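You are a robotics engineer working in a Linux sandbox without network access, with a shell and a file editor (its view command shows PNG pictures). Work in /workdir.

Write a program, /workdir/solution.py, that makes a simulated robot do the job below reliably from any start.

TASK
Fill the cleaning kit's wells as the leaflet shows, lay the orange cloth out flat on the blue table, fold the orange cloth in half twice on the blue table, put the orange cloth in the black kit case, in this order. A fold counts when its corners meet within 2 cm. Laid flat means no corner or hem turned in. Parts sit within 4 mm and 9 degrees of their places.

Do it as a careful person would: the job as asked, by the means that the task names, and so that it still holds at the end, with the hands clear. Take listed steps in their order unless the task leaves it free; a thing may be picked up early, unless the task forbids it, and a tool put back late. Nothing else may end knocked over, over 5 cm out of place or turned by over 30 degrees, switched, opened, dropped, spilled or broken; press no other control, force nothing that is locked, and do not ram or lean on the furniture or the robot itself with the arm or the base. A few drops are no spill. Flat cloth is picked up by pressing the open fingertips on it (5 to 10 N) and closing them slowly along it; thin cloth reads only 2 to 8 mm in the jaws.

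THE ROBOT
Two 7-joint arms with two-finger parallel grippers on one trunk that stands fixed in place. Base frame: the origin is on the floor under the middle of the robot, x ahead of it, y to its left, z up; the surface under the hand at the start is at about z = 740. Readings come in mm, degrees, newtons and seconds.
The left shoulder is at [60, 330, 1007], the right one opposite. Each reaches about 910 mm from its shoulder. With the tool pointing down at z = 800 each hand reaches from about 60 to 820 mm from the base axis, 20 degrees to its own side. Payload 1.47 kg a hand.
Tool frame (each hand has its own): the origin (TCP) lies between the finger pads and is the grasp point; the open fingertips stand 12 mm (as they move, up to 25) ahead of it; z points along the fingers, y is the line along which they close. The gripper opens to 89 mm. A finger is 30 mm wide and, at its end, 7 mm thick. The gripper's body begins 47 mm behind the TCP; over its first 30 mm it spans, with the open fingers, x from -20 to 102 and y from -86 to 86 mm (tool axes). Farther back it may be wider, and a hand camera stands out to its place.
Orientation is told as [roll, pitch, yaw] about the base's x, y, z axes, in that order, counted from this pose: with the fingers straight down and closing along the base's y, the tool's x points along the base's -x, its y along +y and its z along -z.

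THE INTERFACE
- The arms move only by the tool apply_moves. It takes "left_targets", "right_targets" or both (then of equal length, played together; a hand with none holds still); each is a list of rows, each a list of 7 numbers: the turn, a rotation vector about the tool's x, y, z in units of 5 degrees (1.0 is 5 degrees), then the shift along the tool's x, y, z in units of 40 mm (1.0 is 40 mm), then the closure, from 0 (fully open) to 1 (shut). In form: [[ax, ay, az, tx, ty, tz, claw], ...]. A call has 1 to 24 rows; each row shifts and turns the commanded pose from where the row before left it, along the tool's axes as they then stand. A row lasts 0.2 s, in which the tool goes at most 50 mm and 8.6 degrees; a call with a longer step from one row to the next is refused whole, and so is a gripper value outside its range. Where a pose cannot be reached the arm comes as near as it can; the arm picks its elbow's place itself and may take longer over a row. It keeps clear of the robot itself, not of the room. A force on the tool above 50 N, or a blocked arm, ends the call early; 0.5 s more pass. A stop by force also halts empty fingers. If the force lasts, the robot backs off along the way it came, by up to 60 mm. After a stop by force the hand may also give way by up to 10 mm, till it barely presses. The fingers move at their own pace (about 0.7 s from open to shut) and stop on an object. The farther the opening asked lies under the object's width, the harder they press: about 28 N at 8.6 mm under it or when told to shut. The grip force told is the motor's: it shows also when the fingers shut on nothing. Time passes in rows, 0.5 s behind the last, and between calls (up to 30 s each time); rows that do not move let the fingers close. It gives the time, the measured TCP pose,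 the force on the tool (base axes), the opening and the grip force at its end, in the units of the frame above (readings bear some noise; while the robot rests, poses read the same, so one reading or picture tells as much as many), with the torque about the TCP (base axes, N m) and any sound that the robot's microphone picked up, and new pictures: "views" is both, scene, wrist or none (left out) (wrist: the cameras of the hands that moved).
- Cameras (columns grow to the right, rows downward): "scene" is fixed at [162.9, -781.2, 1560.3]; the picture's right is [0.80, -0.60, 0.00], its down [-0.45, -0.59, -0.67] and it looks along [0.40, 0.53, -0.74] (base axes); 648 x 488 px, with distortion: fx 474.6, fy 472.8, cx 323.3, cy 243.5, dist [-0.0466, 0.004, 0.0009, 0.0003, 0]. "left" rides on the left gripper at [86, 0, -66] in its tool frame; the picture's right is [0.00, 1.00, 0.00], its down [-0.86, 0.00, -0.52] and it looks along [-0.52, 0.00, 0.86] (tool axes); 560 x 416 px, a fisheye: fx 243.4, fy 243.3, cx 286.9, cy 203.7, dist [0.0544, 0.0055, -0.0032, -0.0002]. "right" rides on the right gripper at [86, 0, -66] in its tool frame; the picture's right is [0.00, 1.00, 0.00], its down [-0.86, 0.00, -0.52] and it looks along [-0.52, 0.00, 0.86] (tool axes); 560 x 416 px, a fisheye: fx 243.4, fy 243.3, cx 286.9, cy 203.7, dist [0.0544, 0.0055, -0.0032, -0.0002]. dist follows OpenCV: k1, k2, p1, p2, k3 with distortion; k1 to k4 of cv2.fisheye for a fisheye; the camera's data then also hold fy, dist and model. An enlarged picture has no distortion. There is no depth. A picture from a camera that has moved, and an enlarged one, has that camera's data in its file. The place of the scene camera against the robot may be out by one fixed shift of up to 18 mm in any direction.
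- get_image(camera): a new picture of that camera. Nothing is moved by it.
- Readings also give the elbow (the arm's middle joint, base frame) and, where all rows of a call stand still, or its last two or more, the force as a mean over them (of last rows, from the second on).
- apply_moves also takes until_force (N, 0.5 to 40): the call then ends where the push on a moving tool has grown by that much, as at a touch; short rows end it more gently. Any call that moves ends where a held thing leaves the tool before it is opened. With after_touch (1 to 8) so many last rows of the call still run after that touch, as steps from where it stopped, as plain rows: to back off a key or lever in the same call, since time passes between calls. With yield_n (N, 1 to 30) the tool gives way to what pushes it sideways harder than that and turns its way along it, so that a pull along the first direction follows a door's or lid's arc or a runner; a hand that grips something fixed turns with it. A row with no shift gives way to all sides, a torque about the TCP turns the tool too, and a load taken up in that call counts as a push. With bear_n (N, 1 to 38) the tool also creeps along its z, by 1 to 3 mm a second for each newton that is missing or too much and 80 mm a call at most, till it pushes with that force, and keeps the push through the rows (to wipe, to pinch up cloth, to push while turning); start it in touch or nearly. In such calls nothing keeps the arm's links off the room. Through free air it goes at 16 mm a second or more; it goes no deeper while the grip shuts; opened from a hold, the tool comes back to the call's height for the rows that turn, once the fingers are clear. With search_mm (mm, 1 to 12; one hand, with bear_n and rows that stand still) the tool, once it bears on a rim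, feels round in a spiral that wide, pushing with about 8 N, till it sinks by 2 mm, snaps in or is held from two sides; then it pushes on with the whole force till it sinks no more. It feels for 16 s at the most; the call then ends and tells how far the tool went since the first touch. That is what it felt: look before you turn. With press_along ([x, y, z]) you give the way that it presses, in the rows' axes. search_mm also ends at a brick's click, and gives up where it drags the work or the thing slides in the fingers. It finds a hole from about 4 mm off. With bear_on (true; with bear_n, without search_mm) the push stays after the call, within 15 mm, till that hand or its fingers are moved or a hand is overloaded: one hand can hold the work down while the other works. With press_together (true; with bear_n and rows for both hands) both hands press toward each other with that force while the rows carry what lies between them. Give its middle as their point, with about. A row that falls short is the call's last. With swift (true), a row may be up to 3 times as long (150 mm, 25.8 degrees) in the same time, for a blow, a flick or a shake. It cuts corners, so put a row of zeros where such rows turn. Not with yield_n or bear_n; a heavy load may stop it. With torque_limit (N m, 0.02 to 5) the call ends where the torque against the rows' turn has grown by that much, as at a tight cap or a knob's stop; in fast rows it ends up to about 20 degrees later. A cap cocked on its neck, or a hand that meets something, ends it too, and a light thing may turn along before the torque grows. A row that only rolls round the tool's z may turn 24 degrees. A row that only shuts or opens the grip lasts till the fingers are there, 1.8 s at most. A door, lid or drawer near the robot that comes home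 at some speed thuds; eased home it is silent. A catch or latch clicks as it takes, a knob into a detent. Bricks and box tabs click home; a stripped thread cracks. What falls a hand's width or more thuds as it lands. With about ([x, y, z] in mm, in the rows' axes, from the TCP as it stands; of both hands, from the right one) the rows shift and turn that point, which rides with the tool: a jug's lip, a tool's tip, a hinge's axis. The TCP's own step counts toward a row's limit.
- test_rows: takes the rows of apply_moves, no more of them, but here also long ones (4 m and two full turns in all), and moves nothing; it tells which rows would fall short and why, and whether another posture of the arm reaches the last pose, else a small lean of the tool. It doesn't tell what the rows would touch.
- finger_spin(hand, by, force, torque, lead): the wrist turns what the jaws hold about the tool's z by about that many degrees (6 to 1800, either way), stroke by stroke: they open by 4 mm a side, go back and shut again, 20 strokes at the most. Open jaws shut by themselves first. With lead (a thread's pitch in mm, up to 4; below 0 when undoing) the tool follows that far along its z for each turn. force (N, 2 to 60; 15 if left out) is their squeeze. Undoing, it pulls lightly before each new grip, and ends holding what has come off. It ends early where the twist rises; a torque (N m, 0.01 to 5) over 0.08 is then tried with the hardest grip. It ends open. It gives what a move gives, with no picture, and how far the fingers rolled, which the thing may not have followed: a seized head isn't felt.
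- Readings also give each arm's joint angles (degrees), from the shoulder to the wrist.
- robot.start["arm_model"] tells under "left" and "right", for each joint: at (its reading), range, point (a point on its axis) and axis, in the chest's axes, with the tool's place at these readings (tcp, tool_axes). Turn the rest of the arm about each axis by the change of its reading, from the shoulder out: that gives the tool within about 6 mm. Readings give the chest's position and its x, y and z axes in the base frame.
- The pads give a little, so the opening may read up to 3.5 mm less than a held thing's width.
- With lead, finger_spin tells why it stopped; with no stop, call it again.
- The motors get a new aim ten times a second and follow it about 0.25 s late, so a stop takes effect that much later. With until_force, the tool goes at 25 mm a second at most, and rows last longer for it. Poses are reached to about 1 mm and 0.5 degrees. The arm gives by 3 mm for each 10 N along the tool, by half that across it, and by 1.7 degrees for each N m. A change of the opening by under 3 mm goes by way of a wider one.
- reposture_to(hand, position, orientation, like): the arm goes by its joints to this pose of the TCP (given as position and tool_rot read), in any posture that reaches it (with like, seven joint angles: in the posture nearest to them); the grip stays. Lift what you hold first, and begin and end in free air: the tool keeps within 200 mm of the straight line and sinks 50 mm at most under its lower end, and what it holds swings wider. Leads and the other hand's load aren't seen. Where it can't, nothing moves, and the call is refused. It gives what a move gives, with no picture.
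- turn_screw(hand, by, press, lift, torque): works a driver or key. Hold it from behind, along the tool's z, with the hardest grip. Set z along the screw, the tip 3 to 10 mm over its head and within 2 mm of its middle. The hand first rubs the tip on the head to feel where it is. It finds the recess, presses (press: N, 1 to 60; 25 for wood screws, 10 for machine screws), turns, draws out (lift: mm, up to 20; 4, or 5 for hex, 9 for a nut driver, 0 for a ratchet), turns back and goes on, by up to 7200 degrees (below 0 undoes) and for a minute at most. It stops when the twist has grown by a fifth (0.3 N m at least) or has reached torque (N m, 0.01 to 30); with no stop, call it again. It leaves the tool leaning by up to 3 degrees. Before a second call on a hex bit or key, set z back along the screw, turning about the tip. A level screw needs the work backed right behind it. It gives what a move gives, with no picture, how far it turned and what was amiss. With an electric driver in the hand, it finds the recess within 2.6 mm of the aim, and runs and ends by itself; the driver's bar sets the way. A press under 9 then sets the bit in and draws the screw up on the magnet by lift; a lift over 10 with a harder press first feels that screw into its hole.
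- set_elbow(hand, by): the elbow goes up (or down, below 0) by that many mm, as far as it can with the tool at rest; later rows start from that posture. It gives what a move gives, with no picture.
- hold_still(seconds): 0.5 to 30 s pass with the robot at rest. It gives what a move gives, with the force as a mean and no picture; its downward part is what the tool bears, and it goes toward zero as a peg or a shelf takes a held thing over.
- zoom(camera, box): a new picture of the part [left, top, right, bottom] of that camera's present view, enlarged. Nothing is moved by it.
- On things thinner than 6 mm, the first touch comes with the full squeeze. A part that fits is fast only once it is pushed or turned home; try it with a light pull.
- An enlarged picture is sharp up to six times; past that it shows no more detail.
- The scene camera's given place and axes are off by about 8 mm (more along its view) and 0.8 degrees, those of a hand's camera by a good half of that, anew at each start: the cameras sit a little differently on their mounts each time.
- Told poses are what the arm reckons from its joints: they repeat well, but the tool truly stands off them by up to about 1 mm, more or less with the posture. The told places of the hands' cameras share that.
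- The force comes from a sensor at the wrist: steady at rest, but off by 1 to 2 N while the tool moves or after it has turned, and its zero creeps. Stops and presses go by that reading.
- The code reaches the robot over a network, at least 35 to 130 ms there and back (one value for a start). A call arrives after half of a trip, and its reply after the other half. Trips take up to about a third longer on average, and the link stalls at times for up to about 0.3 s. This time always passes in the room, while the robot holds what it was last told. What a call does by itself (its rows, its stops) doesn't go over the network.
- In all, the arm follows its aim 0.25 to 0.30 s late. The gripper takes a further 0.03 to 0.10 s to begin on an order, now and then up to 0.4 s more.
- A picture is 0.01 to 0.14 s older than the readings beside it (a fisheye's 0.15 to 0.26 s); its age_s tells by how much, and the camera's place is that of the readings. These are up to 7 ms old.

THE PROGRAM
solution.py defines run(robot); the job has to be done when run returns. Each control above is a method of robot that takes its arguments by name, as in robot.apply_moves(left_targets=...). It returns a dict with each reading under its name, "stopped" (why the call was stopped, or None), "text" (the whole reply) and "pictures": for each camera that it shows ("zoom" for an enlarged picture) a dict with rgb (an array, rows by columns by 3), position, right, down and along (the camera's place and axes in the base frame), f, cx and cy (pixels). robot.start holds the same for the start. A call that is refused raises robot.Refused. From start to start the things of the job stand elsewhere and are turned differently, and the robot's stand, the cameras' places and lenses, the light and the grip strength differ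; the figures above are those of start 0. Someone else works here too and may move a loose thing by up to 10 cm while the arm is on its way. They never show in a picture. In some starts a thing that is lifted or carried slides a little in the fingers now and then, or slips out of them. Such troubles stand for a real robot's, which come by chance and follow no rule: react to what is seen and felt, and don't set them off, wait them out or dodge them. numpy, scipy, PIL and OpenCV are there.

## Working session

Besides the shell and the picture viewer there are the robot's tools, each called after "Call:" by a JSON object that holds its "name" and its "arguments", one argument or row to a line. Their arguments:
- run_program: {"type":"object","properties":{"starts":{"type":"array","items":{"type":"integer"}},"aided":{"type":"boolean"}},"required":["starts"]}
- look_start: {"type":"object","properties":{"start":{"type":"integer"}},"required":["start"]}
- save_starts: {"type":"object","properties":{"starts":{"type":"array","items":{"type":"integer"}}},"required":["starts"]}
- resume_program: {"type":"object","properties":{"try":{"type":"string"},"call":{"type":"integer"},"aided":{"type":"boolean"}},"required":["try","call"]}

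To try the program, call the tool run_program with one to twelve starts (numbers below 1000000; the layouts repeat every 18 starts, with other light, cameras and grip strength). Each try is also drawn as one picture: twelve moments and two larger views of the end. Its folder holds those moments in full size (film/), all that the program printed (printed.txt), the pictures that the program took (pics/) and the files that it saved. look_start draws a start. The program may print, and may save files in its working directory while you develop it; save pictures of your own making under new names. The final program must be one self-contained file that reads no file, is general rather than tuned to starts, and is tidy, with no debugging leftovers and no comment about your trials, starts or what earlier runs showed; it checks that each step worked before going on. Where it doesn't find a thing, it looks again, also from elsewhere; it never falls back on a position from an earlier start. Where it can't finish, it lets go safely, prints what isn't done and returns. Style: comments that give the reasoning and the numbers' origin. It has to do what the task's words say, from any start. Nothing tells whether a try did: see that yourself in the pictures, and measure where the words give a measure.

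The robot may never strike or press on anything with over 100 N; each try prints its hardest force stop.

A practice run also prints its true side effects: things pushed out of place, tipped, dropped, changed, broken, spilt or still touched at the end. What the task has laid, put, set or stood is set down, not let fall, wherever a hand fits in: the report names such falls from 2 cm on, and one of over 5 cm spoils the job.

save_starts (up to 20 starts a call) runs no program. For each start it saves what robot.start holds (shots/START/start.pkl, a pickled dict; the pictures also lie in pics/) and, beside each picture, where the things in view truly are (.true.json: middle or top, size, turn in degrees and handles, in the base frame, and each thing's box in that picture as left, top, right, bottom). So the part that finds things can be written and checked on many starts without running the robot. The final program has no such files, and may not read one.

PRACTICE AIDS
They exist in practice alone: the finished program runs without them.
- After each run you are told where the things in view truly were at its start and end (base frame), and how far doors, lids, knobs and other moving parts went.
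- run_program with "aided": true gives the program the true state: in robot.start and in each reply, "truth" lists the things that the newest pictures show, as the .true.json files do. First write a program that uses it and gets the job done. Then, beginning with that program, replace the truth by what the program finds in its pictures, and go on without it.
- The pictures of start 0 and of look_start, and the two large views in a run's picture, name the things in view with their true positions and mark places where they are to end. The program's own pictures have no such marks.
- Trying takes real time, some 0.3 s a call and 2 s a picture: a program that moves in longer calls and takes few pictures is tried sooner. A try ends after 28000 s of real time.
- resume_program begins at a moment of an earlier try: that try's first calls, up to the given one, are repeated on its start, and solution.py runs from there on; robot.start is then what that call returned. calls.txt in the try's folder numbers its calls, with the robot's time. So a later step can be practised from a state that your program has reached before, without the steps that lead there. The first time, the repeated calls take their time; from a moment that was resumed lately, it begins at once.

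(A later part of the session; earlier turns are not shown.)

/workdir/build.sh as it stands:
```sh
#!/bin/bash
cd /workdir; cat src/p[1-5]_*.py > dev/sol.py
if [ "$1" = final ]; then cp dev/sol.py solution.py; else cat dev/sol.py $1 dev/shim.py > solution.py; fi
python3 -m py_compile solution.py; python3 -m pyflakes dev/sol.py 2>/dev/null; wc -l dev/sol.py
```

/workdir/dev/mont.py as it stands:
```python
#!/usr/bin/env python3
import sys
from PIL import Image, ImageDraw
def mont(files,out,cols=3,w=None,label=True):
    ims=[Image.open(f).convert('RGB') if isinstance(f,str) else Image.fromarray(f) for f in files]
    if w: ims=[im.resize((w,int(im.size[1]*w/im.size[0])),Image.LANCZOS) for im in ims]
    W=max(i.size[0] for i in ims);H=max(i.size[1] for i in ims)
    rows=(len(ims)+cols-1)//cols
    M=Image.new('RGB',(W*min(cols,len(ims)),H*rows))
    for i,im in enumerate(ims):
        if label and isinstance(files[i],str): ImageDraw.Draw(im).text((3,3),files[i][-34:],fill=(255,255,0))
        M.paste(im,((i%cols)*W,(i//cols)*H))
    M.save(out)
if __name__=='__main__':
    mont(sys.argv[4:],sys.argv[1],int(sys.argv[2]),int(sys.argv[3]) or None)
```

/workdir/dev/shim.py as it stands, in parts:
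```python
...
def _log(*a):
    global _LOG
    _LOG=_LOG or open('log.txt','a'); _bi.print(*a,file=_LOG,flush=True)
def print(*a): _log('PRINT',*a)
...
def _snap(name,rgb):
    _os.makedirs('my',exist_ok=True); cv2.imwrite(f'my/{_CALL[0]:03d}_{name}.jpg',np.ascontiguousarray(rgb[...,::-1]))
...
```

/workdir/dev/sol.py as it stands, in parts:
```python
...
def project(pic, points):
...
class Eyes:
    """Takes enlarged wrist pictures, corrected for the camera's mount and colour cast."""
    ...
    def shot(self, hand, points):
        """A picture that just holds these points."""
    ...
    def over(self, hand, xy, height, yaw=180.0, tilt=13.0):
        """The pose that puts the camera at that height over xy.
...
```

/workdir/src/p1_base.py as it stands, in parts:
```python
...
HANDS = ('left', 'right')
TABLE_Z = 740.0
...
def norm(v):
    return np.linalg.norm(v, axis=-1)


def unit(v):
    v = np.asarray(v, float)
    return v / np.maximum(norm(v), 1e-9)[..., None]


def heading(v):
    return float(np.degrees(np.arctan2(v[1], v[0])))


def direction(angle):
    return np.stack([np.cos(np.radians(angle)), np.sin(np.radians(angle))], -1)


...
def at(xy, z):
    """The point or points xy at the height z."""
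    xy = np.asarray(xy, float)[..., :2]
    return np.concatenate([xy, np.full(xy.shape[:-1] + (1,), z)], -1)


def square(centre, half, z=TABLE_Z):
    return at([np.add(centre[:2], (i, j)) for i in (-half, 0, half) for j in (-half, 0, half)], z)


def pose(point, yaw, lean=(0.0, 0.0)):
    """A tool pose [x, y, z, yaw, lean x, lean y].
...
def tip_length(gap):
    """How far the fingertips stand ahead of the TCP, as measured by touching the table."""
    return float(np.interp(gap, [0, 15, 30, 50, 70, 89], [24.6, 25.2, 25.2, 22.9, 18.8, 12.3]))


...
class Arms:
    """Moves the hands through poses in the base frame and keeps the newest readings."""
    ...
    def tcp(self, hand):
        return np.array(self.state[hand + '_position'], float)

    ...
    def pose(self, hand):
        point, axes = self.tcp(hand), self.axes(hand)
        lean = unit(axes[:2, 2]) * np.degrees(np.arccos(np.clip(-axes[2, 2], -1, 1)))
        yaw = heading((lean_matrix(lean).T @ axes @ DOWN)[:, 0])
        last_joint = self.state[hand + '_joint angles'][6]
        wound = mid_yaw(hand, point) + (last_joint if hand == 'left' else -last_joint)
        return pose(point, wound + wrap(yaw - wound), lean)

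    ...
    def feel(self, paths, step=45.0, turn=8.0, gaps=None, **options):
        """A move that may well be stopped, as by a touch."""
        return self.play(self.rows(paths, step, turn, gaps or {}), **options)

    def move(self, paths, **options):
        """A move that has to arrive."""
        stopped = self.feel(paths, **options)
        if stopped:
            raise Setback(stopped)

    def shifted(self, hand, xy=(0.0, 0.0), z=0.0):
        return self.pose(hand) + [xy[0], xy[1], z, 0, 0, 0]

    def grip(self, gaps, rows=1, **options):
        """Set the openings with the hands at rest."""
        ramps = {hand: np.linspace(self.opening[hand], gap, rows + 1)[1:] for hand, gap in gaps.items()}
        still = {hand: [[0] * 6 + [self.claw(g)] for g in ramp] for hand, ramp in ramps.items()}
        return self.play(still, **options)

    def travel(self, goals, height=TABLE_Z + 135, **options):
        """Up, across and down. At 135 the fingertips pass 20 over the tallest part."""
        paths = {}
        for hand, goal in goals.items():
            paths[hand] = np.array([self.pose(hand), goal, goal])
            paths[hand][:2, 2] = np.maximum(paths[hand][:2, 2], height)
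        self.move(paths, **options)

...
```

```bash
cd /workdir && cat > dev/x.py <<'E'

def true_corners(arms=None):
    t=_TRUTH['orange cloth']; K=np.array(t['own_corners'],float); m=K.mean(0)
    return K
def side_pic(arms,eyes,hand,xy,yaw,name,half=110,dist=230,h=130):
    # oblique close-up: camera stands toward -direction(yaw) ... looks along direction(yaw)
    q=eyes.over(hand,np.asarray(xy[:2])-dist*direction(yaw),h+60,yaw,tilt=-15)
    arms.travel({hand:q},gaps={hand:89})
    _snap(name,eyes.shot(hand,square(xy,half))['rgb'])
def scene_pic(robot,xy,name,half=170,z=TABLE_Z):
    p=robot.get_image(camera='scene')['pictures']['scene'] if 'SC' not in globals() else SC
    globals()['SC']=p
    px=project(dict(p,model=None),np.vstack([square(xy,half),square(xy,half*0.5,z)]))
    box=[int(v) for v in (*np.clip(px.min(0),0,[600,440]),*np.clip(px.max(0),20,[648,488]))]
    _snap(name,robot.zoom(camera='scene',box=box)['pictures']['zoom']['rgb'])
def ridge(arms,grips,gap):
    goals={h:pose(at(xy,TABLE_Z+12+tip_length(gap)),yaw) for h,(xy,yaw) in grips.items()}
    arms.travel({h:q+[0,0,20,0,0,0] for h,q in goals.items()},gaps=dict.fromkeys(grips,gap))
    arms.move(goals,step=10)
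    arms.grip(dict.fromkeys(grips,gap),rows=8,bear_n=6)
    arms.grip(dict.fromkeys(grips,0),rows=12,bear_n=7)
    arms.grip(dict.fromkeys(grips,0))
E
cat > dev/e1.py <<'E'

def run(robot):
    arms=Arms(robot); eyes=Eyes(arms)
    scene_pic(robot,(500,100),'a')
    K=true_corners()[:,:2]; m=K.mean(0)
    FL,NL,NR,FR=sorted(K,key=lambda c:heading(c-m)%360)
    _log(K)
    L,R=(FL+NL)/2,(FR+NR)/2; a=unit(L-R); sw=heading(a)-90
    ridge(arms,{'left':(L-18*a,270+sw),'right':(R+18*a,90+sw)},50)
    scene_pic(robot,m,'b')
    w=norm(arms.tcp('left')-arms.tcp('right'))
    def ab(*stops): return {h:[pose([m[0]+x,m[1]+s*w/2,TABLE_Z+z],y) for x,z in stops] for h,s,y in(('left',1,270),('right',-1,90))}
    arms.move(ab((0,185),(50,175)),step=20)
    scene_pic(robot,m,'c',z=900)
    arms.move(ab((-50,70),(-110,34)),step=15)
    arms.move(ab((-112,28)),step=15)
    scene_pic(robot,m,'d')
    arms.feel({h:arms.shifted(h,(-15,0)) for h in HANDS},step=4,gaps=dict.fromkeys(HANDS,30))
    arms.grip(dict.fromkeys(HANDS,30))
    arms.move({h:arms.shifted(h,z=150) for h in HANDS},step=20)
    scene_pic(robot,m,'e')
    # fold 2 by the middle
    K=true_corners()[:,:2]; c=K.mean(0); 
    arms.travel({'left':pose([400,580,1020],270)})
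    xy=c-[62,0]
    ridge(arms,{'right':(xy,180)},55)
    scene_pic(robot,m,'f')
    def one(*stops): return {'right':[pose([xy[0],xy[1]+y,TABLE_Z+z],180) for y,z in stops]}
    arms.move(one((0,185),(100,175)),step=20)
    scene_pic(robot,m,'g',z=900)
    arms.move(one((0,70),(-60,38),(-62,32)),step=15)
    arms.feel({'right':arms.shifted('right',(0,-15))},step=4,gaps={'right':36})
    arms.grip({'right':36})
    arms.move({'right':arms.shifted('right',z=150)},step=20)
    arms.travel({'right':pose([400,-380,1020],90)})
    scene_pic(robot,xy,'h',half=120)
    side_pic(arms,eyes,'left',xy,225,'i')
E
cat dev/x.py dev/e1.py > dev/_e.py; ./build.sh dev/_e.py
```

```text
1052 dev/sol.py
```

Call:
{"name": "resume_program", "arguments": {
  "try": "006_start13",
  "call": 36,
  "aided": true
}}

```text
start 13: the program ran to its end; ended at 136 s after 37 calls; force stops 0; side effects: none; picture: runs/026_start13/film.png
truly, at the start (base frame, mm): solvent bottle middle [734.0, -360.0, 784.0], turned -19.0 degrees; swab tube middle [709.0, -275.0, 781.0], turned -146.0 degrees; reel cleaner middle [648.0, -148.0, 776.0], turned -14.0 degrees; orange cloth middle [532.0, 209.0, 759.0], its own corners [[461.0, 274.0, 749.0], [522.0, 207.0, 743.0], [490.0, 161.0, 756.0], [592.0, 310.0, 741.0]], 27% lying open; blue table top [680.0, 0.0, 740.0], turned -90.0 degrees; black kit case top [490.0, -254.0, 744.0], turned -90.0 degrees
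truly, at the end (base frame, mm): solvent bottle middle [734.0, -360.0, 784.0], turned -19.0 degrees; swab tube middle [709.0, -275.0, 781.0], turned -146.0 degrees; reel cleaner middle [648.0, -148.0, 776.0], turned -14.0 degrees; orange cloth middle [459.0, 57.0, 754.0], its own corners [[427.0, -50.0, 741.0], [526.0, 65.0, 749.0], [527.0, 115.0, 741.0], [481.0, 162.0, 751.0]], 28% lying open; blue table top [680.0, 0.0, 740.0], turned -90.0 degrees; black kit case top [490.0, -254.0, 744.0], turned -90.0 degrees; black kit case middle [490.0, -290.0, 755.0], turned -90.0 degrees
```

```bash
cd /workdir; dev/L 026_start13 . 250; python3 dev/mont.py pics/a.png 3 480 runs/026_start13/my/*.jpg
```

```text
1 69.6 __init__   
[[361. -77.]
 [657. -72.]
 [657. 222.]
 [371. 204.]]
6 73.9 ridge>travel  l[514, 195, 795][0, 0, -91] g49.9 F[-1, 0, 0] r[510, -56, 796][0, 0, 89] g49.9 F[0, 0, 0]  
7 76.0 ridge  l[514, 196, 775][0, 0, -91] g49.9 F[0, -1, 0] r[508, -56, 774][0, 0, 89] g49.9 F[0, 0, 0]  
8 78.3 ridge>grip {'bear_n': 6} l[514, 195, 764][0, 0, -91] g49.9 F[-1, 0, 7] r[509, -56, 765][0, 0, 89] g49.9 F[-1, -1, 6]   |orange ([362, -78, 741, 657, -72, 747, 657, 222, 741, 371, 204, 741], 0.98)
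9 88.4 ridge>grip {'bear_n': 7} l[514, 194, 766][0, 0, -91] g2.4 F[0, -2, 6] r[510, -55, 766][0, 0, 89] g2.9 F[0, 0, 7]   |orange ([389, -81, 741, 634, -77, 747, 643, 219, 741, 385, 209, 741], 0.86)
10 89.3 ridge>grip  l[514, 194, 766][0, 0, -91] g2.4 F[-1, -2, 6] r[510, -55, 766][0, 0, 89] g2.9 F[1, 0, 7]  
12 92.3   l[562, 195, 912][0, 0, -90] g2.4 F[0, -1, 0] r[561, -57, 910][0, 0, 90] g2.9 F[0, -1, 0]   |orange ([537, -72, 755, 582, -66, 754, 565, 223, 755, 565, 208, 761], 0.12)
13 scene_pic  |orange ([532, -72, 756, 577, -66, 753, 565, 223, 755, 565, 208, 761], 0.12)
14 96.1   l[402, 194, 774][0, 0, -90] g2.4 F[0, -1, 0] r[402, -56, 775][0, 0, 90] g2.9 F[0, 0, 1]   |orange ([522, -82, 741, 528, -77, 748, 532, 219, 756, 524, 207, 750], 0.47)
15 97.0   l[399, 194, 768][0, 0, -90] g2.4 F[0, 0, 1] r[400, -55, 768][0, 0, 90] g2.9 F[0, 0, 2]   |orange ([519, -83, 741, 526, -78, 748, 531, 218, 756, 523, 206, 750], 0.47)
17 98.7   l[384, 194, 768][0, 0, -90] g30.4 F[0, -1, 0] r[385, -55, 768][0, 0, 90] g30.4 F[0, 0, 1]   |orange ([520, -85, 741, 527, -79, 748, 533, 216, 756, 525, 205, 750], 0.49)
18 99.5 grip  l[384, 194, 768][0, 0, -90] g30.4 F[0, -1, 0] r[385, -55, 768][0, 0, 90] g30.1 F[0, 0, 1]   |orange ([519, -85, 741, 526, -80, 748, 533, 216, 756, 525, 205, 750], 0.49)
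19 102.0   l[385, 195, 918][0, 0, -90] g30.4 F[0, -1, 0] r[385, -55, 917][0, 0, 90] g30.1 F[0, 0, 0]   |orange ([520, -85, 741, 527, -79, 748, 534, 216, 756, 525, 205, 750], 0.5)
21 105.0 travel  l[399, 581, 1018][0, 0, -90] g30.4 F[0, -1, 0]  
22 109.2 ridge>travel  r[464, 64, 793][0, 0, 180] g55.2 F[0, 0, 0]  
23 110.5 ridge  r[465, 64, 774][0, 0, 180] g55.2 F[0, 0, 0]  
24 112.7 ridge>grip {'bear_n': 6} r[465, 64, 764][0, 0, 180] g55.7 F[-1, -1, 5]   |orange ([521, -84, 741, 528, -79, 748, 534, 217, 756, 526, 205, 750], 0.49)
25 116.8 ridge>grip {'bear_n': 7} r[466, 66, 767][0, 0, 180] g10.9 F[0, 0, 7]   |orange ([522, -64, 741, 529, -56, 748, 536, 199, 756, 528, 188, 750], 0.43)
26 117.7 ridge>grip  r[466, 66, 767][0, 0, 180] g10.9 F[0, 0, 7]  
28 120.7   r[465, 101, 917][0, 0, -180] g10.9 F[1, -1, 0] ['right hand out of reach, approached as far as the arm can: row 11 (row 11: joint 1 at its end (1 is at the shoulder); short by 12.0 mm and 0.0 degrees)']  |orange ([446, -26, 741, 527, 81, 7
29 scene_pic  |orange ([446, -26, 741, 527, 83, 772, 530, 120, 754, 482, 165, 751], 0.21)
30 124.3   r[464, 2, 772][0, 0, 180] g10.9 F[0, 0, 1]   |orange ([427, -49, 741, 526, 65, 750, 527, 115, 741, 481, 162, 751], 0.26)
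31 125.9   r[463, -12, 772][0, 0, 180] g35.5 F[0, 0, 1]   |orange ([427, -50, 741, 525, 64, 751, 527, 115, 741, 481, 162, 751], 0.27)
32 126.8 grip  r[463, -12, 772][0, 0, 180] g35.5 F[0, 0, 1]  
33 129.1   r[464, -12, 922][0, 0, 180] g35.5 F[0, -1, 0]   |orange ([427, -50, 741, 526, 65, 749, 527, 115, 741, 481, 162, 751], 0.28)
34 132.6 travel  r[400, -380, 1021][0, 0, 90] g35.5 F[0, 0, 0]  
36 136.3 side_pic>travel  l[558, 156, 890][0, -15, -135] g88.8 F[0, 0, 0]  
END
```

View /workdir/pics/a.png

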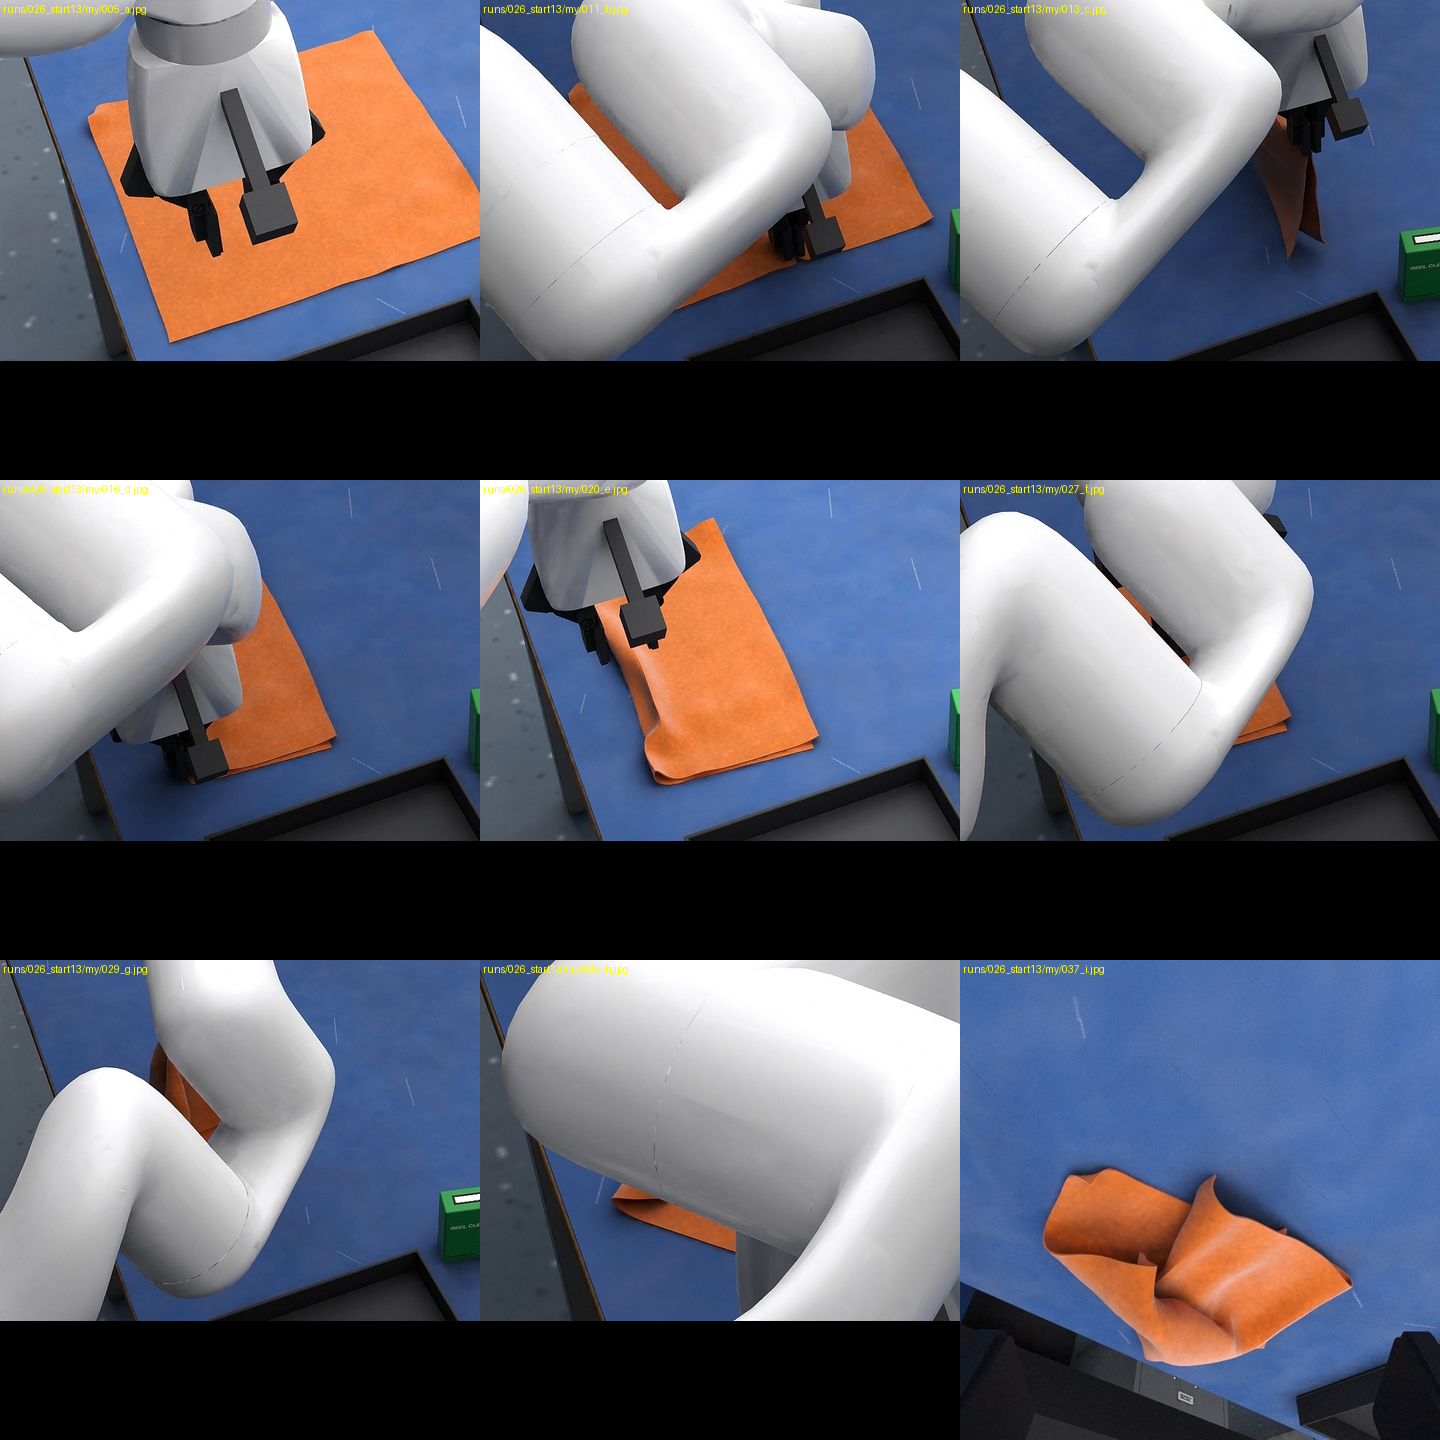

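```bash
cd /workdir
for r in 110 114; do echo == $r; dev/L 025_start$r "release|SHAPE" 330 | sed -E 's/\|(solv|swab|reel|black)[^|]*//g' | grep -E "orange|SHAPE" | cut -c1-250 | head -24; done
```

```text
== 110
SHAPE area 0.229 0.24 corners [([666, 293], 0.97, 3, 3), ([532, 309], 0.25, 0, 3), ([532, 140], 0.21, 2, 90), ([675, 199], 0.13, 3, 97), ([572, 301], 0.04, 0, 44)] sides [76, 170, 191, 179] lack [1, 26, 18, 6]
116 188.1 lay_flat>lay_by_one>release  l[526, 6, 774][0, 0, -180] g46.4 F[0, 0, 0]   |orange ([398, 256, 741, 548, 338, 743, 564, 151, 741, 527, 23, 754], 0.62)
118 190.6 lay_flat>lay_by_one>release  l[527, -19, 773][0, 0, -180] g45.6 F[0, 5, 0]   |orange ([398, 256, 741, 548, 338, 743, 564, 151, 741, 527, -1, 753], 0.62) 
119 192.5 lay_by_one>release>grip {'bear_n': 6} l[527, -21, 768][0, 0, -180] g46.4 F[0, 5, 4]   |orange ([398, 256, 741, 548, 338, 743, 564, 151, 741, 526, -4, 745], 0.62) 
120 193.7 lay_flat>lay_by_one>release  l[524, -23, 826][0, 0, -180] g46.4 F[0, 1, -1]   |orange ([398, 256, 741, 548, 338, 743, 564, 151, 741, 527, 7, 758], 0.62)
SHAPE area 0.594 0.62 corners [([399, 255], 0.96, 0, 1), ([527, 353], 0.4, 1, 26), ([525, 5], 0.18, 3, 2), ([653, 137], 0.14, 2, 90)] sides [264, 236, 266, 209] lack [40, 10, 32, 4]
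137 232.2 lay_flat>lay_by_two>release  l[372, 297, 776][0, 0, -90] g46.4 F[0, 0, 0] r[372, 17, 776][0, 0, 90] g45.6 F[0, 0, 0]   |orange ([382, 288, 741, 665, 205, 741, 583, -39, 742, 404, 61, 765], 0.89)
138 233.8 lay_by_two>release>grip  l[372, 297, 776][0, 0, -90] g46.4 F[0, 0, 0] r[372, 18, 776][0, 0, 90] g45.6 F[0, 0, 0]   |orange ([382, 288, 741, 665, 205, 741, 583, -39, 742, 404, 62, 763], 0.89)
139 235.4 lay_flat>lay_by_two>release  l[344, 297, 775][0, 0, -90] g46.4 F[0, 0, 0] r[345, 18, 774][0, 0, 90] g45.6 F[-1, 0, 0]   |orange ([382, 288, 741, 665, 205, 741, 583, -39, 742, 336, 31, 762], 0.93)
140 237.4 lay_by_two>release>grip {'bear_n': 6} l[346, 297, 762][0, 0, -90] g46.7 F[0, 1, 5] r[346, 18, 765][0, 0, 90] g46.0 F[0, 0, 6]   |orange ([382, 288, 741, 665, 205, 741, 583, -39, 742, 341, 22, 753], 0.93)
141 238.7 lay_flat>lay_by_two>release  l[344, 297, 820][0, 0, -90] g46.4 F[0, 0, 0] r[345, 17, 823][0, 0, 90] g45.6 F[0, 0, 0]   |orange ([382, 288, 741, 665, 205, 741, 583, -39, 742, 336, 22, 752], 0.94)
SHAPE area 0.922 0.94 corners [([664, 203], 0.93, 1, 2), ([382, 286], 0.9, 0, 2), ([584, -56], 0.34, 2, 17), ([323, 30], 0.3, 3, 15)] sides [307, 293, 268, 283] lack [4, -1, 5, 33]
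SHAPE area 0.914 0.93 corners [([386, 288], 0.91, 0, 3), ([584, -55], 0.37, 2, 12), ([324, 30], 0.15, 3, 14), ([651, 184], 0.03, 1, 14)] sides [303, 293, 269, 282] lack [20, 0, 5, 30]
176 308.3 lay_flat>lay_by_one>release  l[523, 5, 775][0, 0, 180] g46.0 F[0, 0, 0]   |orange ([522, 14, 766, 511, 268, 742, 544, 409, 744, 552, 266, 763], 0.53)
178 310.8 lay_flat>lay_by_one>release  l[524, -21, 773][0, 0, 180] g45.2 F[0, 4, 2]   |orange ([518, -6, 755, 510, 268, 742, 544, 409, 744, 551, 263, 764], 0.54)
179 312.6 lay_by_one>release>grip {'bear_n': 6} l[524, -21, 768][0, 0, 180] g45.2 F[0, 4, 2]   |orange ([518, -8, 746, 510, 268, 742, 544, 409, 744, 551, 262, 764], 0.54)
180 313.9 lay_flat>lay_by_one>release  l[523, -23, 826][0, 0, 180] g46.0 F[0, 0, 0]   |orange ([521, -2, 755, 510, 268, 742, 544, 409, 744, 551, 263, 764], 0.54)
SHAPE area 0.509 0.54 corners [([543, 406], 0.94, 2, 3), ([508, 3], 0.34, 0, 13), ([639, 298], 0.1, 3, 94), ([436, 307], 0.09, 1, 83), ([542, 17], 0.08, 0, 28)] sides [138, 139, 368, 354] lack [0, 10, 32, 1]
194 342.2 lay_flat>lay_by_one>release  l[526, 4, 777][0, 0, 180] g46.0 F[0, 0, 0]   |orange ([528, 397, 741, 572, 212, 744, 532, -4, 745, 539, 165, 741], 0.57)
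SHAPE area 0.546 0.57 corners [([531, -4], 0.85, 2, 0), ([527, 395], 0.82, 0, 2), ([421, 109], 0.13, 3, 130), ([628, 206], 0.1, 1, 56), ([595, 290], 0.03, 1, 81)] sides [256, 263, 357, 164] lack [8, 54, 3, 20]
216 386.4 lay_flat>lay_by_two>release  l[374, 312, 774][0, 0, -90] g46.0 F[0, 0, 0] r[372, 4, 775][0, 0, 90] g45.6 F[0, 0, 0]   |orange ([378, 305, 744, 516, 77, 742, 435, -54, 778, 578, 150, 741], 0.57)
218 389.0 lay_flat>lay_by_two>release  l[345, 312, 771][0, 0, -90] g46.0 F[0, 0, 0] r[345, 4, 772][0, 0, 90] g45.6 F[0, 0, 0]   |orange ([370, 309, 745, 501, 66, 742, 435, -54, 778, 578, 150, 741], 0.59)
219 390.8 lay_by_two>release>grip {'bear_n': 6} l[347, 312, 764][1, 0, -90] g46.7 F[1, 1, 6] r[347, 4, 765][0, 0, 90] g46.0 F[0, -1, 6]   |orange ([370, 309, 741, 501, 66, 742, 435, -54, 778, 578, 150, 741], 0.59)
220 392.1 lay_flat>lay_by_two>release  l[346, 313, 822][0, 0, -90] g46.0 F[0, 0, 0] r[345, 4, 822][0, 0, 90] g45.6 F[0, 0, 0]   |orange ([371, 311, 742, 499, 65, 742, 434, -54, 779, 578, 150, 741], 0.59)
== 114
SHAPE area 0.229 0.26 corners [([675, 351], 0.84, 3, 1), ([643, 152], 0.56, 2, 69), ([590, 325], 0.46, 0, 35), ([596, 187], 0.17, 2, 11), ([731, 285], 0.06, 3, 87)] sides [110, 164, 203, 155] lack [24, 13, 31, 11]
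110 183.6 lay_flat>lay_by_one>release  l[520, -42, 773][0, 0, 180] g46.4 F[1, 1, 0]   |orange ([369, 197, 741, 557, 264, 744, 567, 104, 741, 521, -28, 757], 0.69)
112 186.1 lay_flat>lay_by_one>release  l[521, -67, 771][0, 0, -180] g45.5 F[1, 6, 2]   |orange ([369, 197, 741, 557, 264, 744, 567, 104, 741, 520, -47, 749], 0.7) 
113 188.0 lay_by_one>release>grip {'bear_n': 6} l[522, -68, 769][0, 0, -180] g46.1 F[0, 6, 5]   |orange ([369, 197, 741, 557, 264, 744, 567, 104, 741, 520, -49, 746], 0.7)
114 189.3 lay_flat>lay_by_one>release  l[520, -71, 826][0, 0, 180] g46.4 F[0, 1, 0]   |orange ([369, 197, 741, 557, 264, 744, 567, 104, 741, 520, -42, 754], 0.7)
SHAPE area 0.662 0.7 corners [([371, 196], 0.98, 0, 1), ([554, 306], 0.69, 1, 42), ([653, 80], 0.06, 2, 88), ([519, -41], 0.06, 3, 0), ([619, 238], 0.0, 1, 67)] sides [263, 262, 290, 204] lack [40, 5, 30, 4]
131 226.3 lay_flat>lay_by_two>release  l[368, 225, 776][0, 0, -90] g45.5 F[0, 0, 0] r[369, -4, 774][0, 0, 90] g45.5 F[0, 0, 1]   |orange ([367, -22, 741, 374, 230, 741, 574, 301, 746, 637, 28, 756], 0.86)
133 228.8 lay_flat>lay_by_two>release  l[340, 226, 774][0, 0, -90] g45.5 F[0, 0, 0] r[341, -4, 772][0, 0, 90] g45.5 F[0, 0, 1]   |orange ([363, -33, 741, 353, 231, 741, 570, 313, 747, 634, 38, 756], 0.92)
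134 230.6 lay_by_two>release>grip {'bear_n': 6} l[342, 226, 765][0, 0, -90] g46.1 F[0, 1, 6] r[343, -4, 764][-1, 0, 90] g46.1 F[0, -1, 6]   |orange ([364, -37, 741, 353, 230, 741, 572, 316, 746, 634, 39, 756], 0.93)
135 231.9 lay_flat>lay_by_two>release  l[340, 226, 823][0, 0, -90] g45.5 F[0, 0, 0] r[341, -4, 821][0, 0, 90] g45.5 F[0, 0, 0]   |orange ([364, -36, 741, 352, 229, 741, 572, 316, 746, 634, 39, 756], 0.93)
SHAPE area 0.903 0.93 corners [([571, 314], 0.94, 2, 2), ([366, -33], 0.64, 0, 3), ([631, 38], 0.04, 3, 2), ([347, 237], 0.0, 1, 9)] sides [297, 286, 272, 289] lack [5, 29, 8, 18]
150 266.4 lay_flat>lay_by_one>release  l[522, -42, 774][0, 0, -180] g45.5 F[0, 0, 0]   |orange ([597, 318, 741, 396, 200, 747, 522, -49, 755, 649, 202, 742], 0.6)
152 268.9 lay_flat>lay_by_one>release  l[523, -67, 773][0, 0, -180] g44.8 F[-1, 5, 1]   |orange ([597, 318, 741, 396, 200, 747, 523, -52, 741, 649, 202, 742], 0.6)
SHAPE area 0.573 0.6 corners [([522, -49], 0.84, 2, 3), ([399, 203], 0.63, 1, 3), ([647, 201], 0.18, 3, 2), ([590, 299], 0.05, 0, 20), ([579, 320], 0.01, 0, 18)] sides [166, 208, 309, 285] lack [0, 10, 38, 9]
171 307.5 lay_flat>lay_by_two>release  l[370, 232, 774][0, 0, -90] g45.5 F[0, 0, 0] r[368, -12, 776][0, 0, 90] g45.5 F[0, 0, 0]   |orange ([634, 264, 754, 364, 229, 741, 367, -12, 741, 636, -22, 742], 0.93)
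173 310.0 lay_flat>lay_by_two>release  l[341, 231, 772][0, 0, -90] g45.5 F[0, 0, 0] r[340, -12, 773][0, 0, 90] g45.5 F[0, 0, 0]   |orange ([633, 264, 754, 367, 226, 741, 355, -20, 741, 636, -22, 742], 0.95)
174 311.8 lay_by_two>release>grip {'bear_n': 6} l[344, 231, 765][1, 0, -90] g46.4 F[0, 1, 6] r[342, -12, 765][0, 0, 90] g46.1 F[0, -1, 6]   |orange ([633, 264, 754, 370, 223, 740, 354, -24, 741, 636, -22, 742], 0.95)
175 313.1 lay_flat>lay_by_two>release  l[342, 232, 823][0, 0, -90] g45.5 F[0, 0, 0] r[340, -12, 822][0, 0, 90] g45.5 F[0, 0, 1]   |orange ([633, 264, 754, 368, 225, 741, 356, -27, 741, 636, -22, 742], 0.95)
SHAPE area 0.910 0.95 corners [([359, -26], 0.53, 2, 3), ([631, 263], 0.43, 0, 2), ([633, -20], 0.14, 3, 3), ([362, 233], 0.07, 1, 10)] sides [295, 291, 281, 272] lack [14, 20, -3, 15]
190 348.9 lay_flat>lay_by_one>release  l[522, -42, 773][0, 0, -180] g45.5 F[0, 0, 0]   |orange ([519, 327, 741, 488, 199, 780, 530, -45, 744, 536, 192, 750], 0.48)
192 351.4 lay_flat>lay_by_one>release  l[522, -68, 771][0, 0, -180] g44.8 F[-2, 5, 2]   |orange ([519, 327, 741, 488, 199, 780, 531, -49, 741, 536, 192, 750], 0.48) 
193 353.3 lay_by_one>release>grip {'bear_n': 6} l[523, -68, 767][0, 0, -180] g44.8 F[0, 6, 3]   |orange ([519, 327, 741, 488, 199, 780, 532, -49, 741, 536, 192, 750], 0.48)
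194 354.7 lay_flat>lay_by_one>release  l[522, -70, 826][0, 0, -180] g45.5 F[0, 1, 0]   |orange ([519, 327, 741, 488, 199, 779, 532, -50, 742, 536, 192, 750], 0.48) 
SHAPE area 0.448 0.48 corners [([531, -45], 0.87, 2, 4), ([518, 327], 0.83, 0, 1), ([471, 317], 0.48, 0, 48), ([584, 245], 0.12, 3, 71)] sides [326, 141, 369, 140] lack [52, 38, 36, 33]
```

```bash
cd /workdir && ls runs/017_start13 runs/017_start13/my 2>/dev/null | head -30; grep -n "orange\|cloth" runs/017_start13/log.txt 2>/dev/null | cut -c1-230 | head -30; head -c 3000 runs/017_start13/printed.txt
```

```text
runs/017_start13:
calls.txt
film
film.png
log.txt
my
pics
printed.txt
solution.py

runs/017_start13/my:
000_shut.jpg
001_up.jpg
002_shut.jpg
003_drag.jpg
004_drag.jpg
005_rim.jpg
006_rim.jpg
007_mid.jpg
008_down.jpg
009_down.jpg
010_up.jpg
011_up.jpg
012_top.jpg
14:     cloth [[402, -213, 754], [409, -194, 756], [403, -195, 759], [404, -184, 745]] top 773.0 open 0.26 {}
```

```bash
cd /workdir && cut -c1-200 runs/017_start13/log.txt | head -16; python3 dev/mont.py pics/a.png 2 640 runs/017_start13/my/{001_up,012_top}.jpg runs/026_start13/my/020_e.jpg runs/026_start13/my/005_a.jpg
```

```text
touch 54.1 [410, -68, 765] [-0.7 -1.   1.6] [[346, -78, 741], [349, -74, 744], [360, 215, 759], [346, 214, 741]] 759.0 None
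shut 6.7 [411, -40, 766] [ 0.  -2.3  7.1] [[356, -66, 741], [361, -64, 744], [360, 215, 759], [346, 214, 741]] 768.0 None
over 6.7 [409, 179, 774] [-0.3 -0.5  0. ] [[352, 154, 749], [356, 155, 758], [352, 214, 756], [348, 213, 741]] 777.0 None
up 49.6 [409, 204, 834] [ 0.   0.  -0.1] [[345, 208, 756], [347, 216, 754], [348, 215, 752], [348, 213, 741]] 761.0 None
[[347.0, 70.0, 741.0], [494.0, 70.0, 746.0], [492.0, 216.0, 747.0], [347.0, 216.0, 754.0]]
touch 55.2 [422, 80, 765] [-0.6 -0.1  4.6] [[345, 208, 756], [347, 216, 755], [348, 215, 752], [348, 213, 741]] 761.0 None
shut 6.7 [423, 107, 768] [ 0.  -2.9  8.4] [[348, 211, 755], [350, 219, 754], [351, 218, 752], [350, 216, 741]] 764.0 None
drag 3.5 [489, -100, 780] [-0.1 -0.2  0. ] [[402, -8, 751], [403, 6, 751], [399, 9, 752], [399, 10, 741]] 779.0 None
rim 3.5 [489, -190, 808] [-0.1 -0.4 -0.2] [[401, -109, 750], [408, -91, 751], [403, -89, 752], [403, -84, 741]] 808.0 None
mid 3.5 [490, -260, 795] [-0.6 -0.5  0.2] [[402, -174, 757], [410, -161, 770], [403, -167, 768], [404, -154, 768]] 794.0 None
down 3.5 [490, -306, 783] [ 0.  -0.4 -0.4] [[402, -215, 754], [408, -196, 756], [403, -195, 758], [404, -184, 745]] 783.0 None
open 30.4 [490, -317, 783] [ 0.  -0.5  0. ] [[402, -213, 754], [409, -194, 756], [403, -195, 759], [404, -184, 745]] 773.0 None
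up 30.4 [490, -317, 843] [-0.3 -0.5 -0.3] [[402, -213, 754], [409, -194, 756], [403, -195, 759], [404, -184, 745]] 773.0 None
     cloth [[402, -213, 754], [409, -194, 756], [403, -195, 759], [404, -184, 745]] top 773.0 open 0.26 {}
```

View /workdir/pics/a.png

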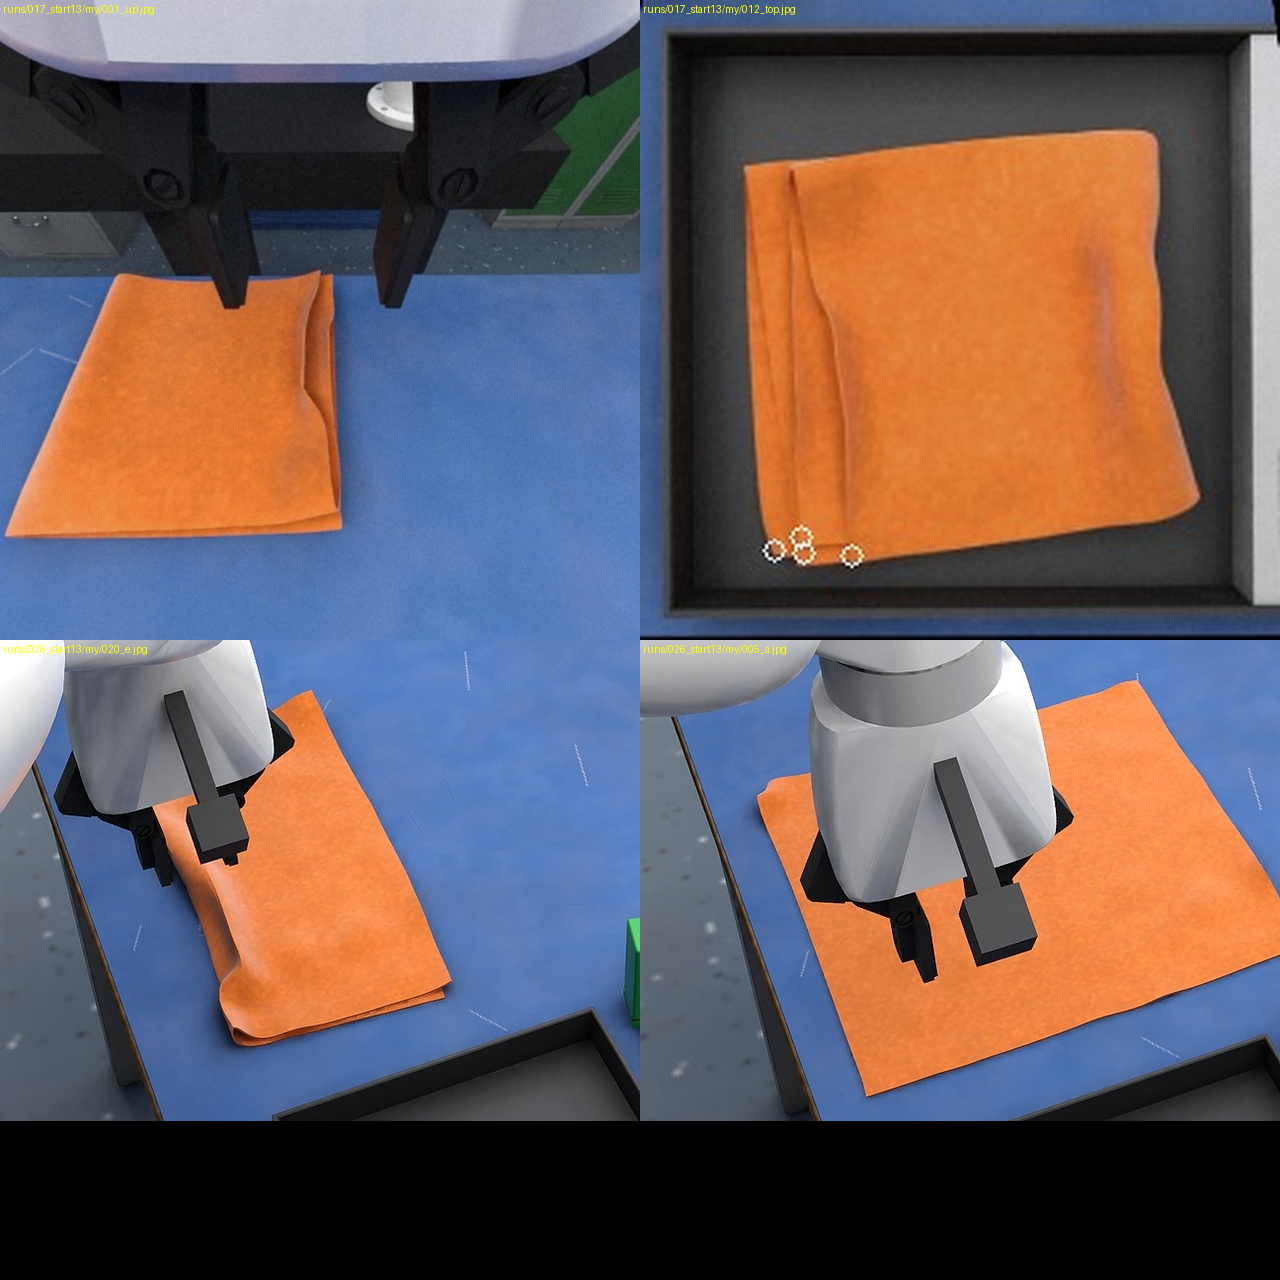

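```bash
cd /workdir
dev/L 025_start110 "^1(2[7-9]|3[0-7]) " 330 | sed -E 's/\|(solv|swab|reel|black)[^|]*//g' | cut -c1-270
```

```text
127 207.3 lay_by_two>pinch>travel  l[407, 250, 794][0, 0, -121] g54.7 F[0, 0, -1] r[564, 44, 794][0, 0, -132] g54.3 F[0, 0, 0]  
128 208.6 lay_flat>lay_by_two>pinch  l[408, 250, 774][0, 0, -121] g54.7 F[0, 0, 0] r[565, 45, 774][0, 0, -132] g54.3 F[0, 0, 0]  
129 210.6 lay_by_two>pinch>grip {'bear_n': 5} l[409, 250, 762][0, 0, -122] g55.1 F[-1, 0, 5] r[565, 45, 763][0, 0, -132] g55.1 F[-1, 0, 6]   |orange ([397, 256, 741, 548, 338, 743, 564, 151, 741, 527, 7, 758], 0.62)
130 213.7 lay_flat>lay_by_two>pinch {'bear_n': 7} l[432, 236, 766][0, 0, -121] g2.7 F[-2, 2, 9] r[548, 61, 766][0, 0, -132] g4.2 F[2, -1, 7]   |orange ([432, 236, 745, 548, 338, 743, 564, 151, 741, 522, 27, 764], 0.57)
131 214.5 lay_by_two>pinch>grip  l[432, 236, 766][0, 0, -121] g2.7 F[-2, 2, 9] r[548, 61, 766][0, 0, -132] g4.2 F[2, -1, 7]  
132 216.2 lay_flat>lay_by_two>carry  l[432, 236, 902][0, 0, -121] g2.7 F[0, 0, 0] r[544, 63, 902][0, 0, -132] g2.7 F[0, 0, 0]   |orange ([432, 236, 882, 577, 307, 743, 535, 134, 741, 515, 29, 899], 0.54)
133 220.4 lay_flat>lay_by_two>carry  l[559, 260, 1088][0, 0, -90] g2.7 F[0, 0, -1] r[558, 54, 1090][-4, -3, 90] g2.7 F[1, 0, 0]   |orange ([558, 260, 1068, 547, 239, 808, 468, 10, 888, 567, 98, 1083], 0.19)
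134 223.0 lay_flat>lay_by_two {'until_force': 3} l[558, 299, 1089][0, 0, -90] g1.5 F[0, 0, 0] r[558, 16, 1090][-2, -2, 90] g2.7 F[0, 0, 0] ['stopped in row 7 (left hand): touch']  |orange ([558, 296, 1069, 560, 200, 795, 511, -62, 876, 572, 57, 1086], 0.14)
135 225.7 lay_flat>lay_by_two>carry  l[707, 296, 1080][8, -1, -90] g1.5 F[0, 0, 0] r[706, 21, 1079][-22, -12, 92] g2.7 F[0, 0, 0]   |orange ([710, 293, 1061, 711, 205, 780, 654, -31, 861, 710, 64, 1084], 0.14)
136 230.3 lay_flat>lay_by_two>carry  l[395, 296, 776][0, 0, -90] g1.5 F[0, 0, 0] r[396, 18, 776][0, 0, 90] g2.7 F[0, 0, 1]   |orange ([395, 293, 756, 665, 205, 741, 583, -39, 742, 404, 61, 769], 0.87)
137 232.2 lay_flat>lay_by_two>release  l[372, 297, 776][0, 0, -90] g46.4 F[0, 0, 0] r[372, 17, 776][0, 0, 90] g45.6 F[0, 0, 0]   |orange ([382, 288, 741, 665, 205, 741, 583, -39, 742, 404, 61, 765], 0.89)
```

```bash
cd /workdir && python3 - <<'E'
import pickle,glob,json
for s in range(12):
    D=pickle.load(open(f'runs/022_start{s}/my/000_D.pkl','rb'))
    if s==0: print(type(D), D.keys() if isinstance(D,dict) else len(D))
    def walk(o):
        if isinstance(o,dict):
            if 'name' in o: yield o
            else:
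                for v in o.values(): yield from walk(v)
        elif isinstance(o,(list,tuple)):
            for v in o: yield from walk(v)
    T={x['name']:x for x in walk(D)}
    t=T['blue table']; c=t.get('top') or t.get('centre'); l=T.get('leaflet')
    print(s,'x0',c[0]-340,'ty',c[1],l and (l['centre'][0]-(c[0]-340),l['centre'][1]-c[1],l['yaw'],l['size']),[n for n in T if n[:4] not in('blue','blac','oran','leaf','solv','swab','reel')])
E
cat dev/t2.py | head -20
```

```text
<class 'dict'> dict_keys([('left', 0), ('truth', 'left', 0), ('right', 0), ('truth', 'right', 0), ('left', 1), ('truth', 'left', 1), ('left', 'wide'), ('right', 1), ('truth', 'right', 1), ('right', 'wide'), ('left', 2), ('truth', 'left', 2), ('right', 2), ('truth', 'right', 2), ('left', 3), ('truth', 'left', 3), ('right', 3), ('truth', 'right', 3), ('left', 4), ('truth', 'left', 4), ('right', 4), ('truth', 'right', 4), 'leaflet'])
0 x0 340.0 ty 50.0 (517.0, -289.0, -83.0, [420.0, 193.0, 265.0]) []
1 x0 290.0 ty 50.0 (552.0, -295.0, -84.0, [420.0, 193.0, 265.0]) []
2 x0 340.0 ty 100.0 (535.0, -281.0, -91.0, [420.0, 193.0, 265.0]) []
3 x0 340.0 ty 0.0 (550.0, -219.0, -90.0, [420.0, 193.0, 265.0]) []
4 x0 290.0 ty 50.0 (560.0, -272.0, -88.0, [420.0, 193.0, 265.0]) []
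5 x0 340.0 ty 50.0 (556.0, -211.0, -94.0, [420.0, 193.0, 265.0]) []
6 x0 340.0 ty 50.0 (566.0, -280.0, -90.0, [420.0, 193.0, 265.0]) []
7 x0 290.0 ty 0.0 (537.0, -327.0, -97.0, [420.0, 193.0, 265.0]) []
8 x0 240.0 ty 50.0 (543.0, -304.0, -94.0, [420.0, 193.0, 265.0]) []
9 x0 240.0 ty 150.0 (530.0, -247.0, -96.0, [420.0, 193.0, 265.0]) []
10 x0 240.0 ty 150.0 (536.0, -229.0, -95.0, [420.0, 193.0, 265.0]) []
11 x0 240.0 ty 150.0 (559.0, -249.0, -88.0, [420.0, 193.0, 265.0]) []
import sys,pickle,time; sys.path.insert(0,'dev')
from calib import *
np.set_printoptions(precision=1,suppress=True,linewidth=200)
M=pickle.load(open('dev/mounts022.pkl','rb'))
R=[];S=[]
for s in range(12):
    D=pickle.load(open(f'runs/022_start{s}/my/000_D.pkl','rb'))
    T=[t for k in D if k[0]=='truth' for t in D[k] if t['name']=='black kit case' and 'centre' in t][0]
    u=direction(T['yaw']); v=direction(T['yaw']+90); c0=np.array(T['centre'][:2]); c=c0+u*99
    obs=[];sz=[]
    for n in range(5):
        P=remounted(D['right',n],M[s,'right'])
        im=plan(P,c,125,766,0.5); h,sa,va=hsv(im); g=im.min(2)
        ref=np.median(g[230:270,230:270].max(0)); 
        m=((g>ref*0.62)&(sa<0.3)).astype(np.uint8)
        cs,hi=cv2.findContours(m,cv2.RETR_CCOMP,cv2.CHAIN_APPROX_NONE)
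        k=np.argmax([cv2.contourArea(x) for x in cs]); holes=[x for x,q in zip(cs,hi[0]) if q[3]==k and cv2.contourArea(x)>800]
        if len(holes)!=3: continue
        rs=[cv2.minAreaRect(x) for x in [cs[k]]+holes]
        p=[c+125-np.array(r[0][::-1])/2 for r in rs]
```

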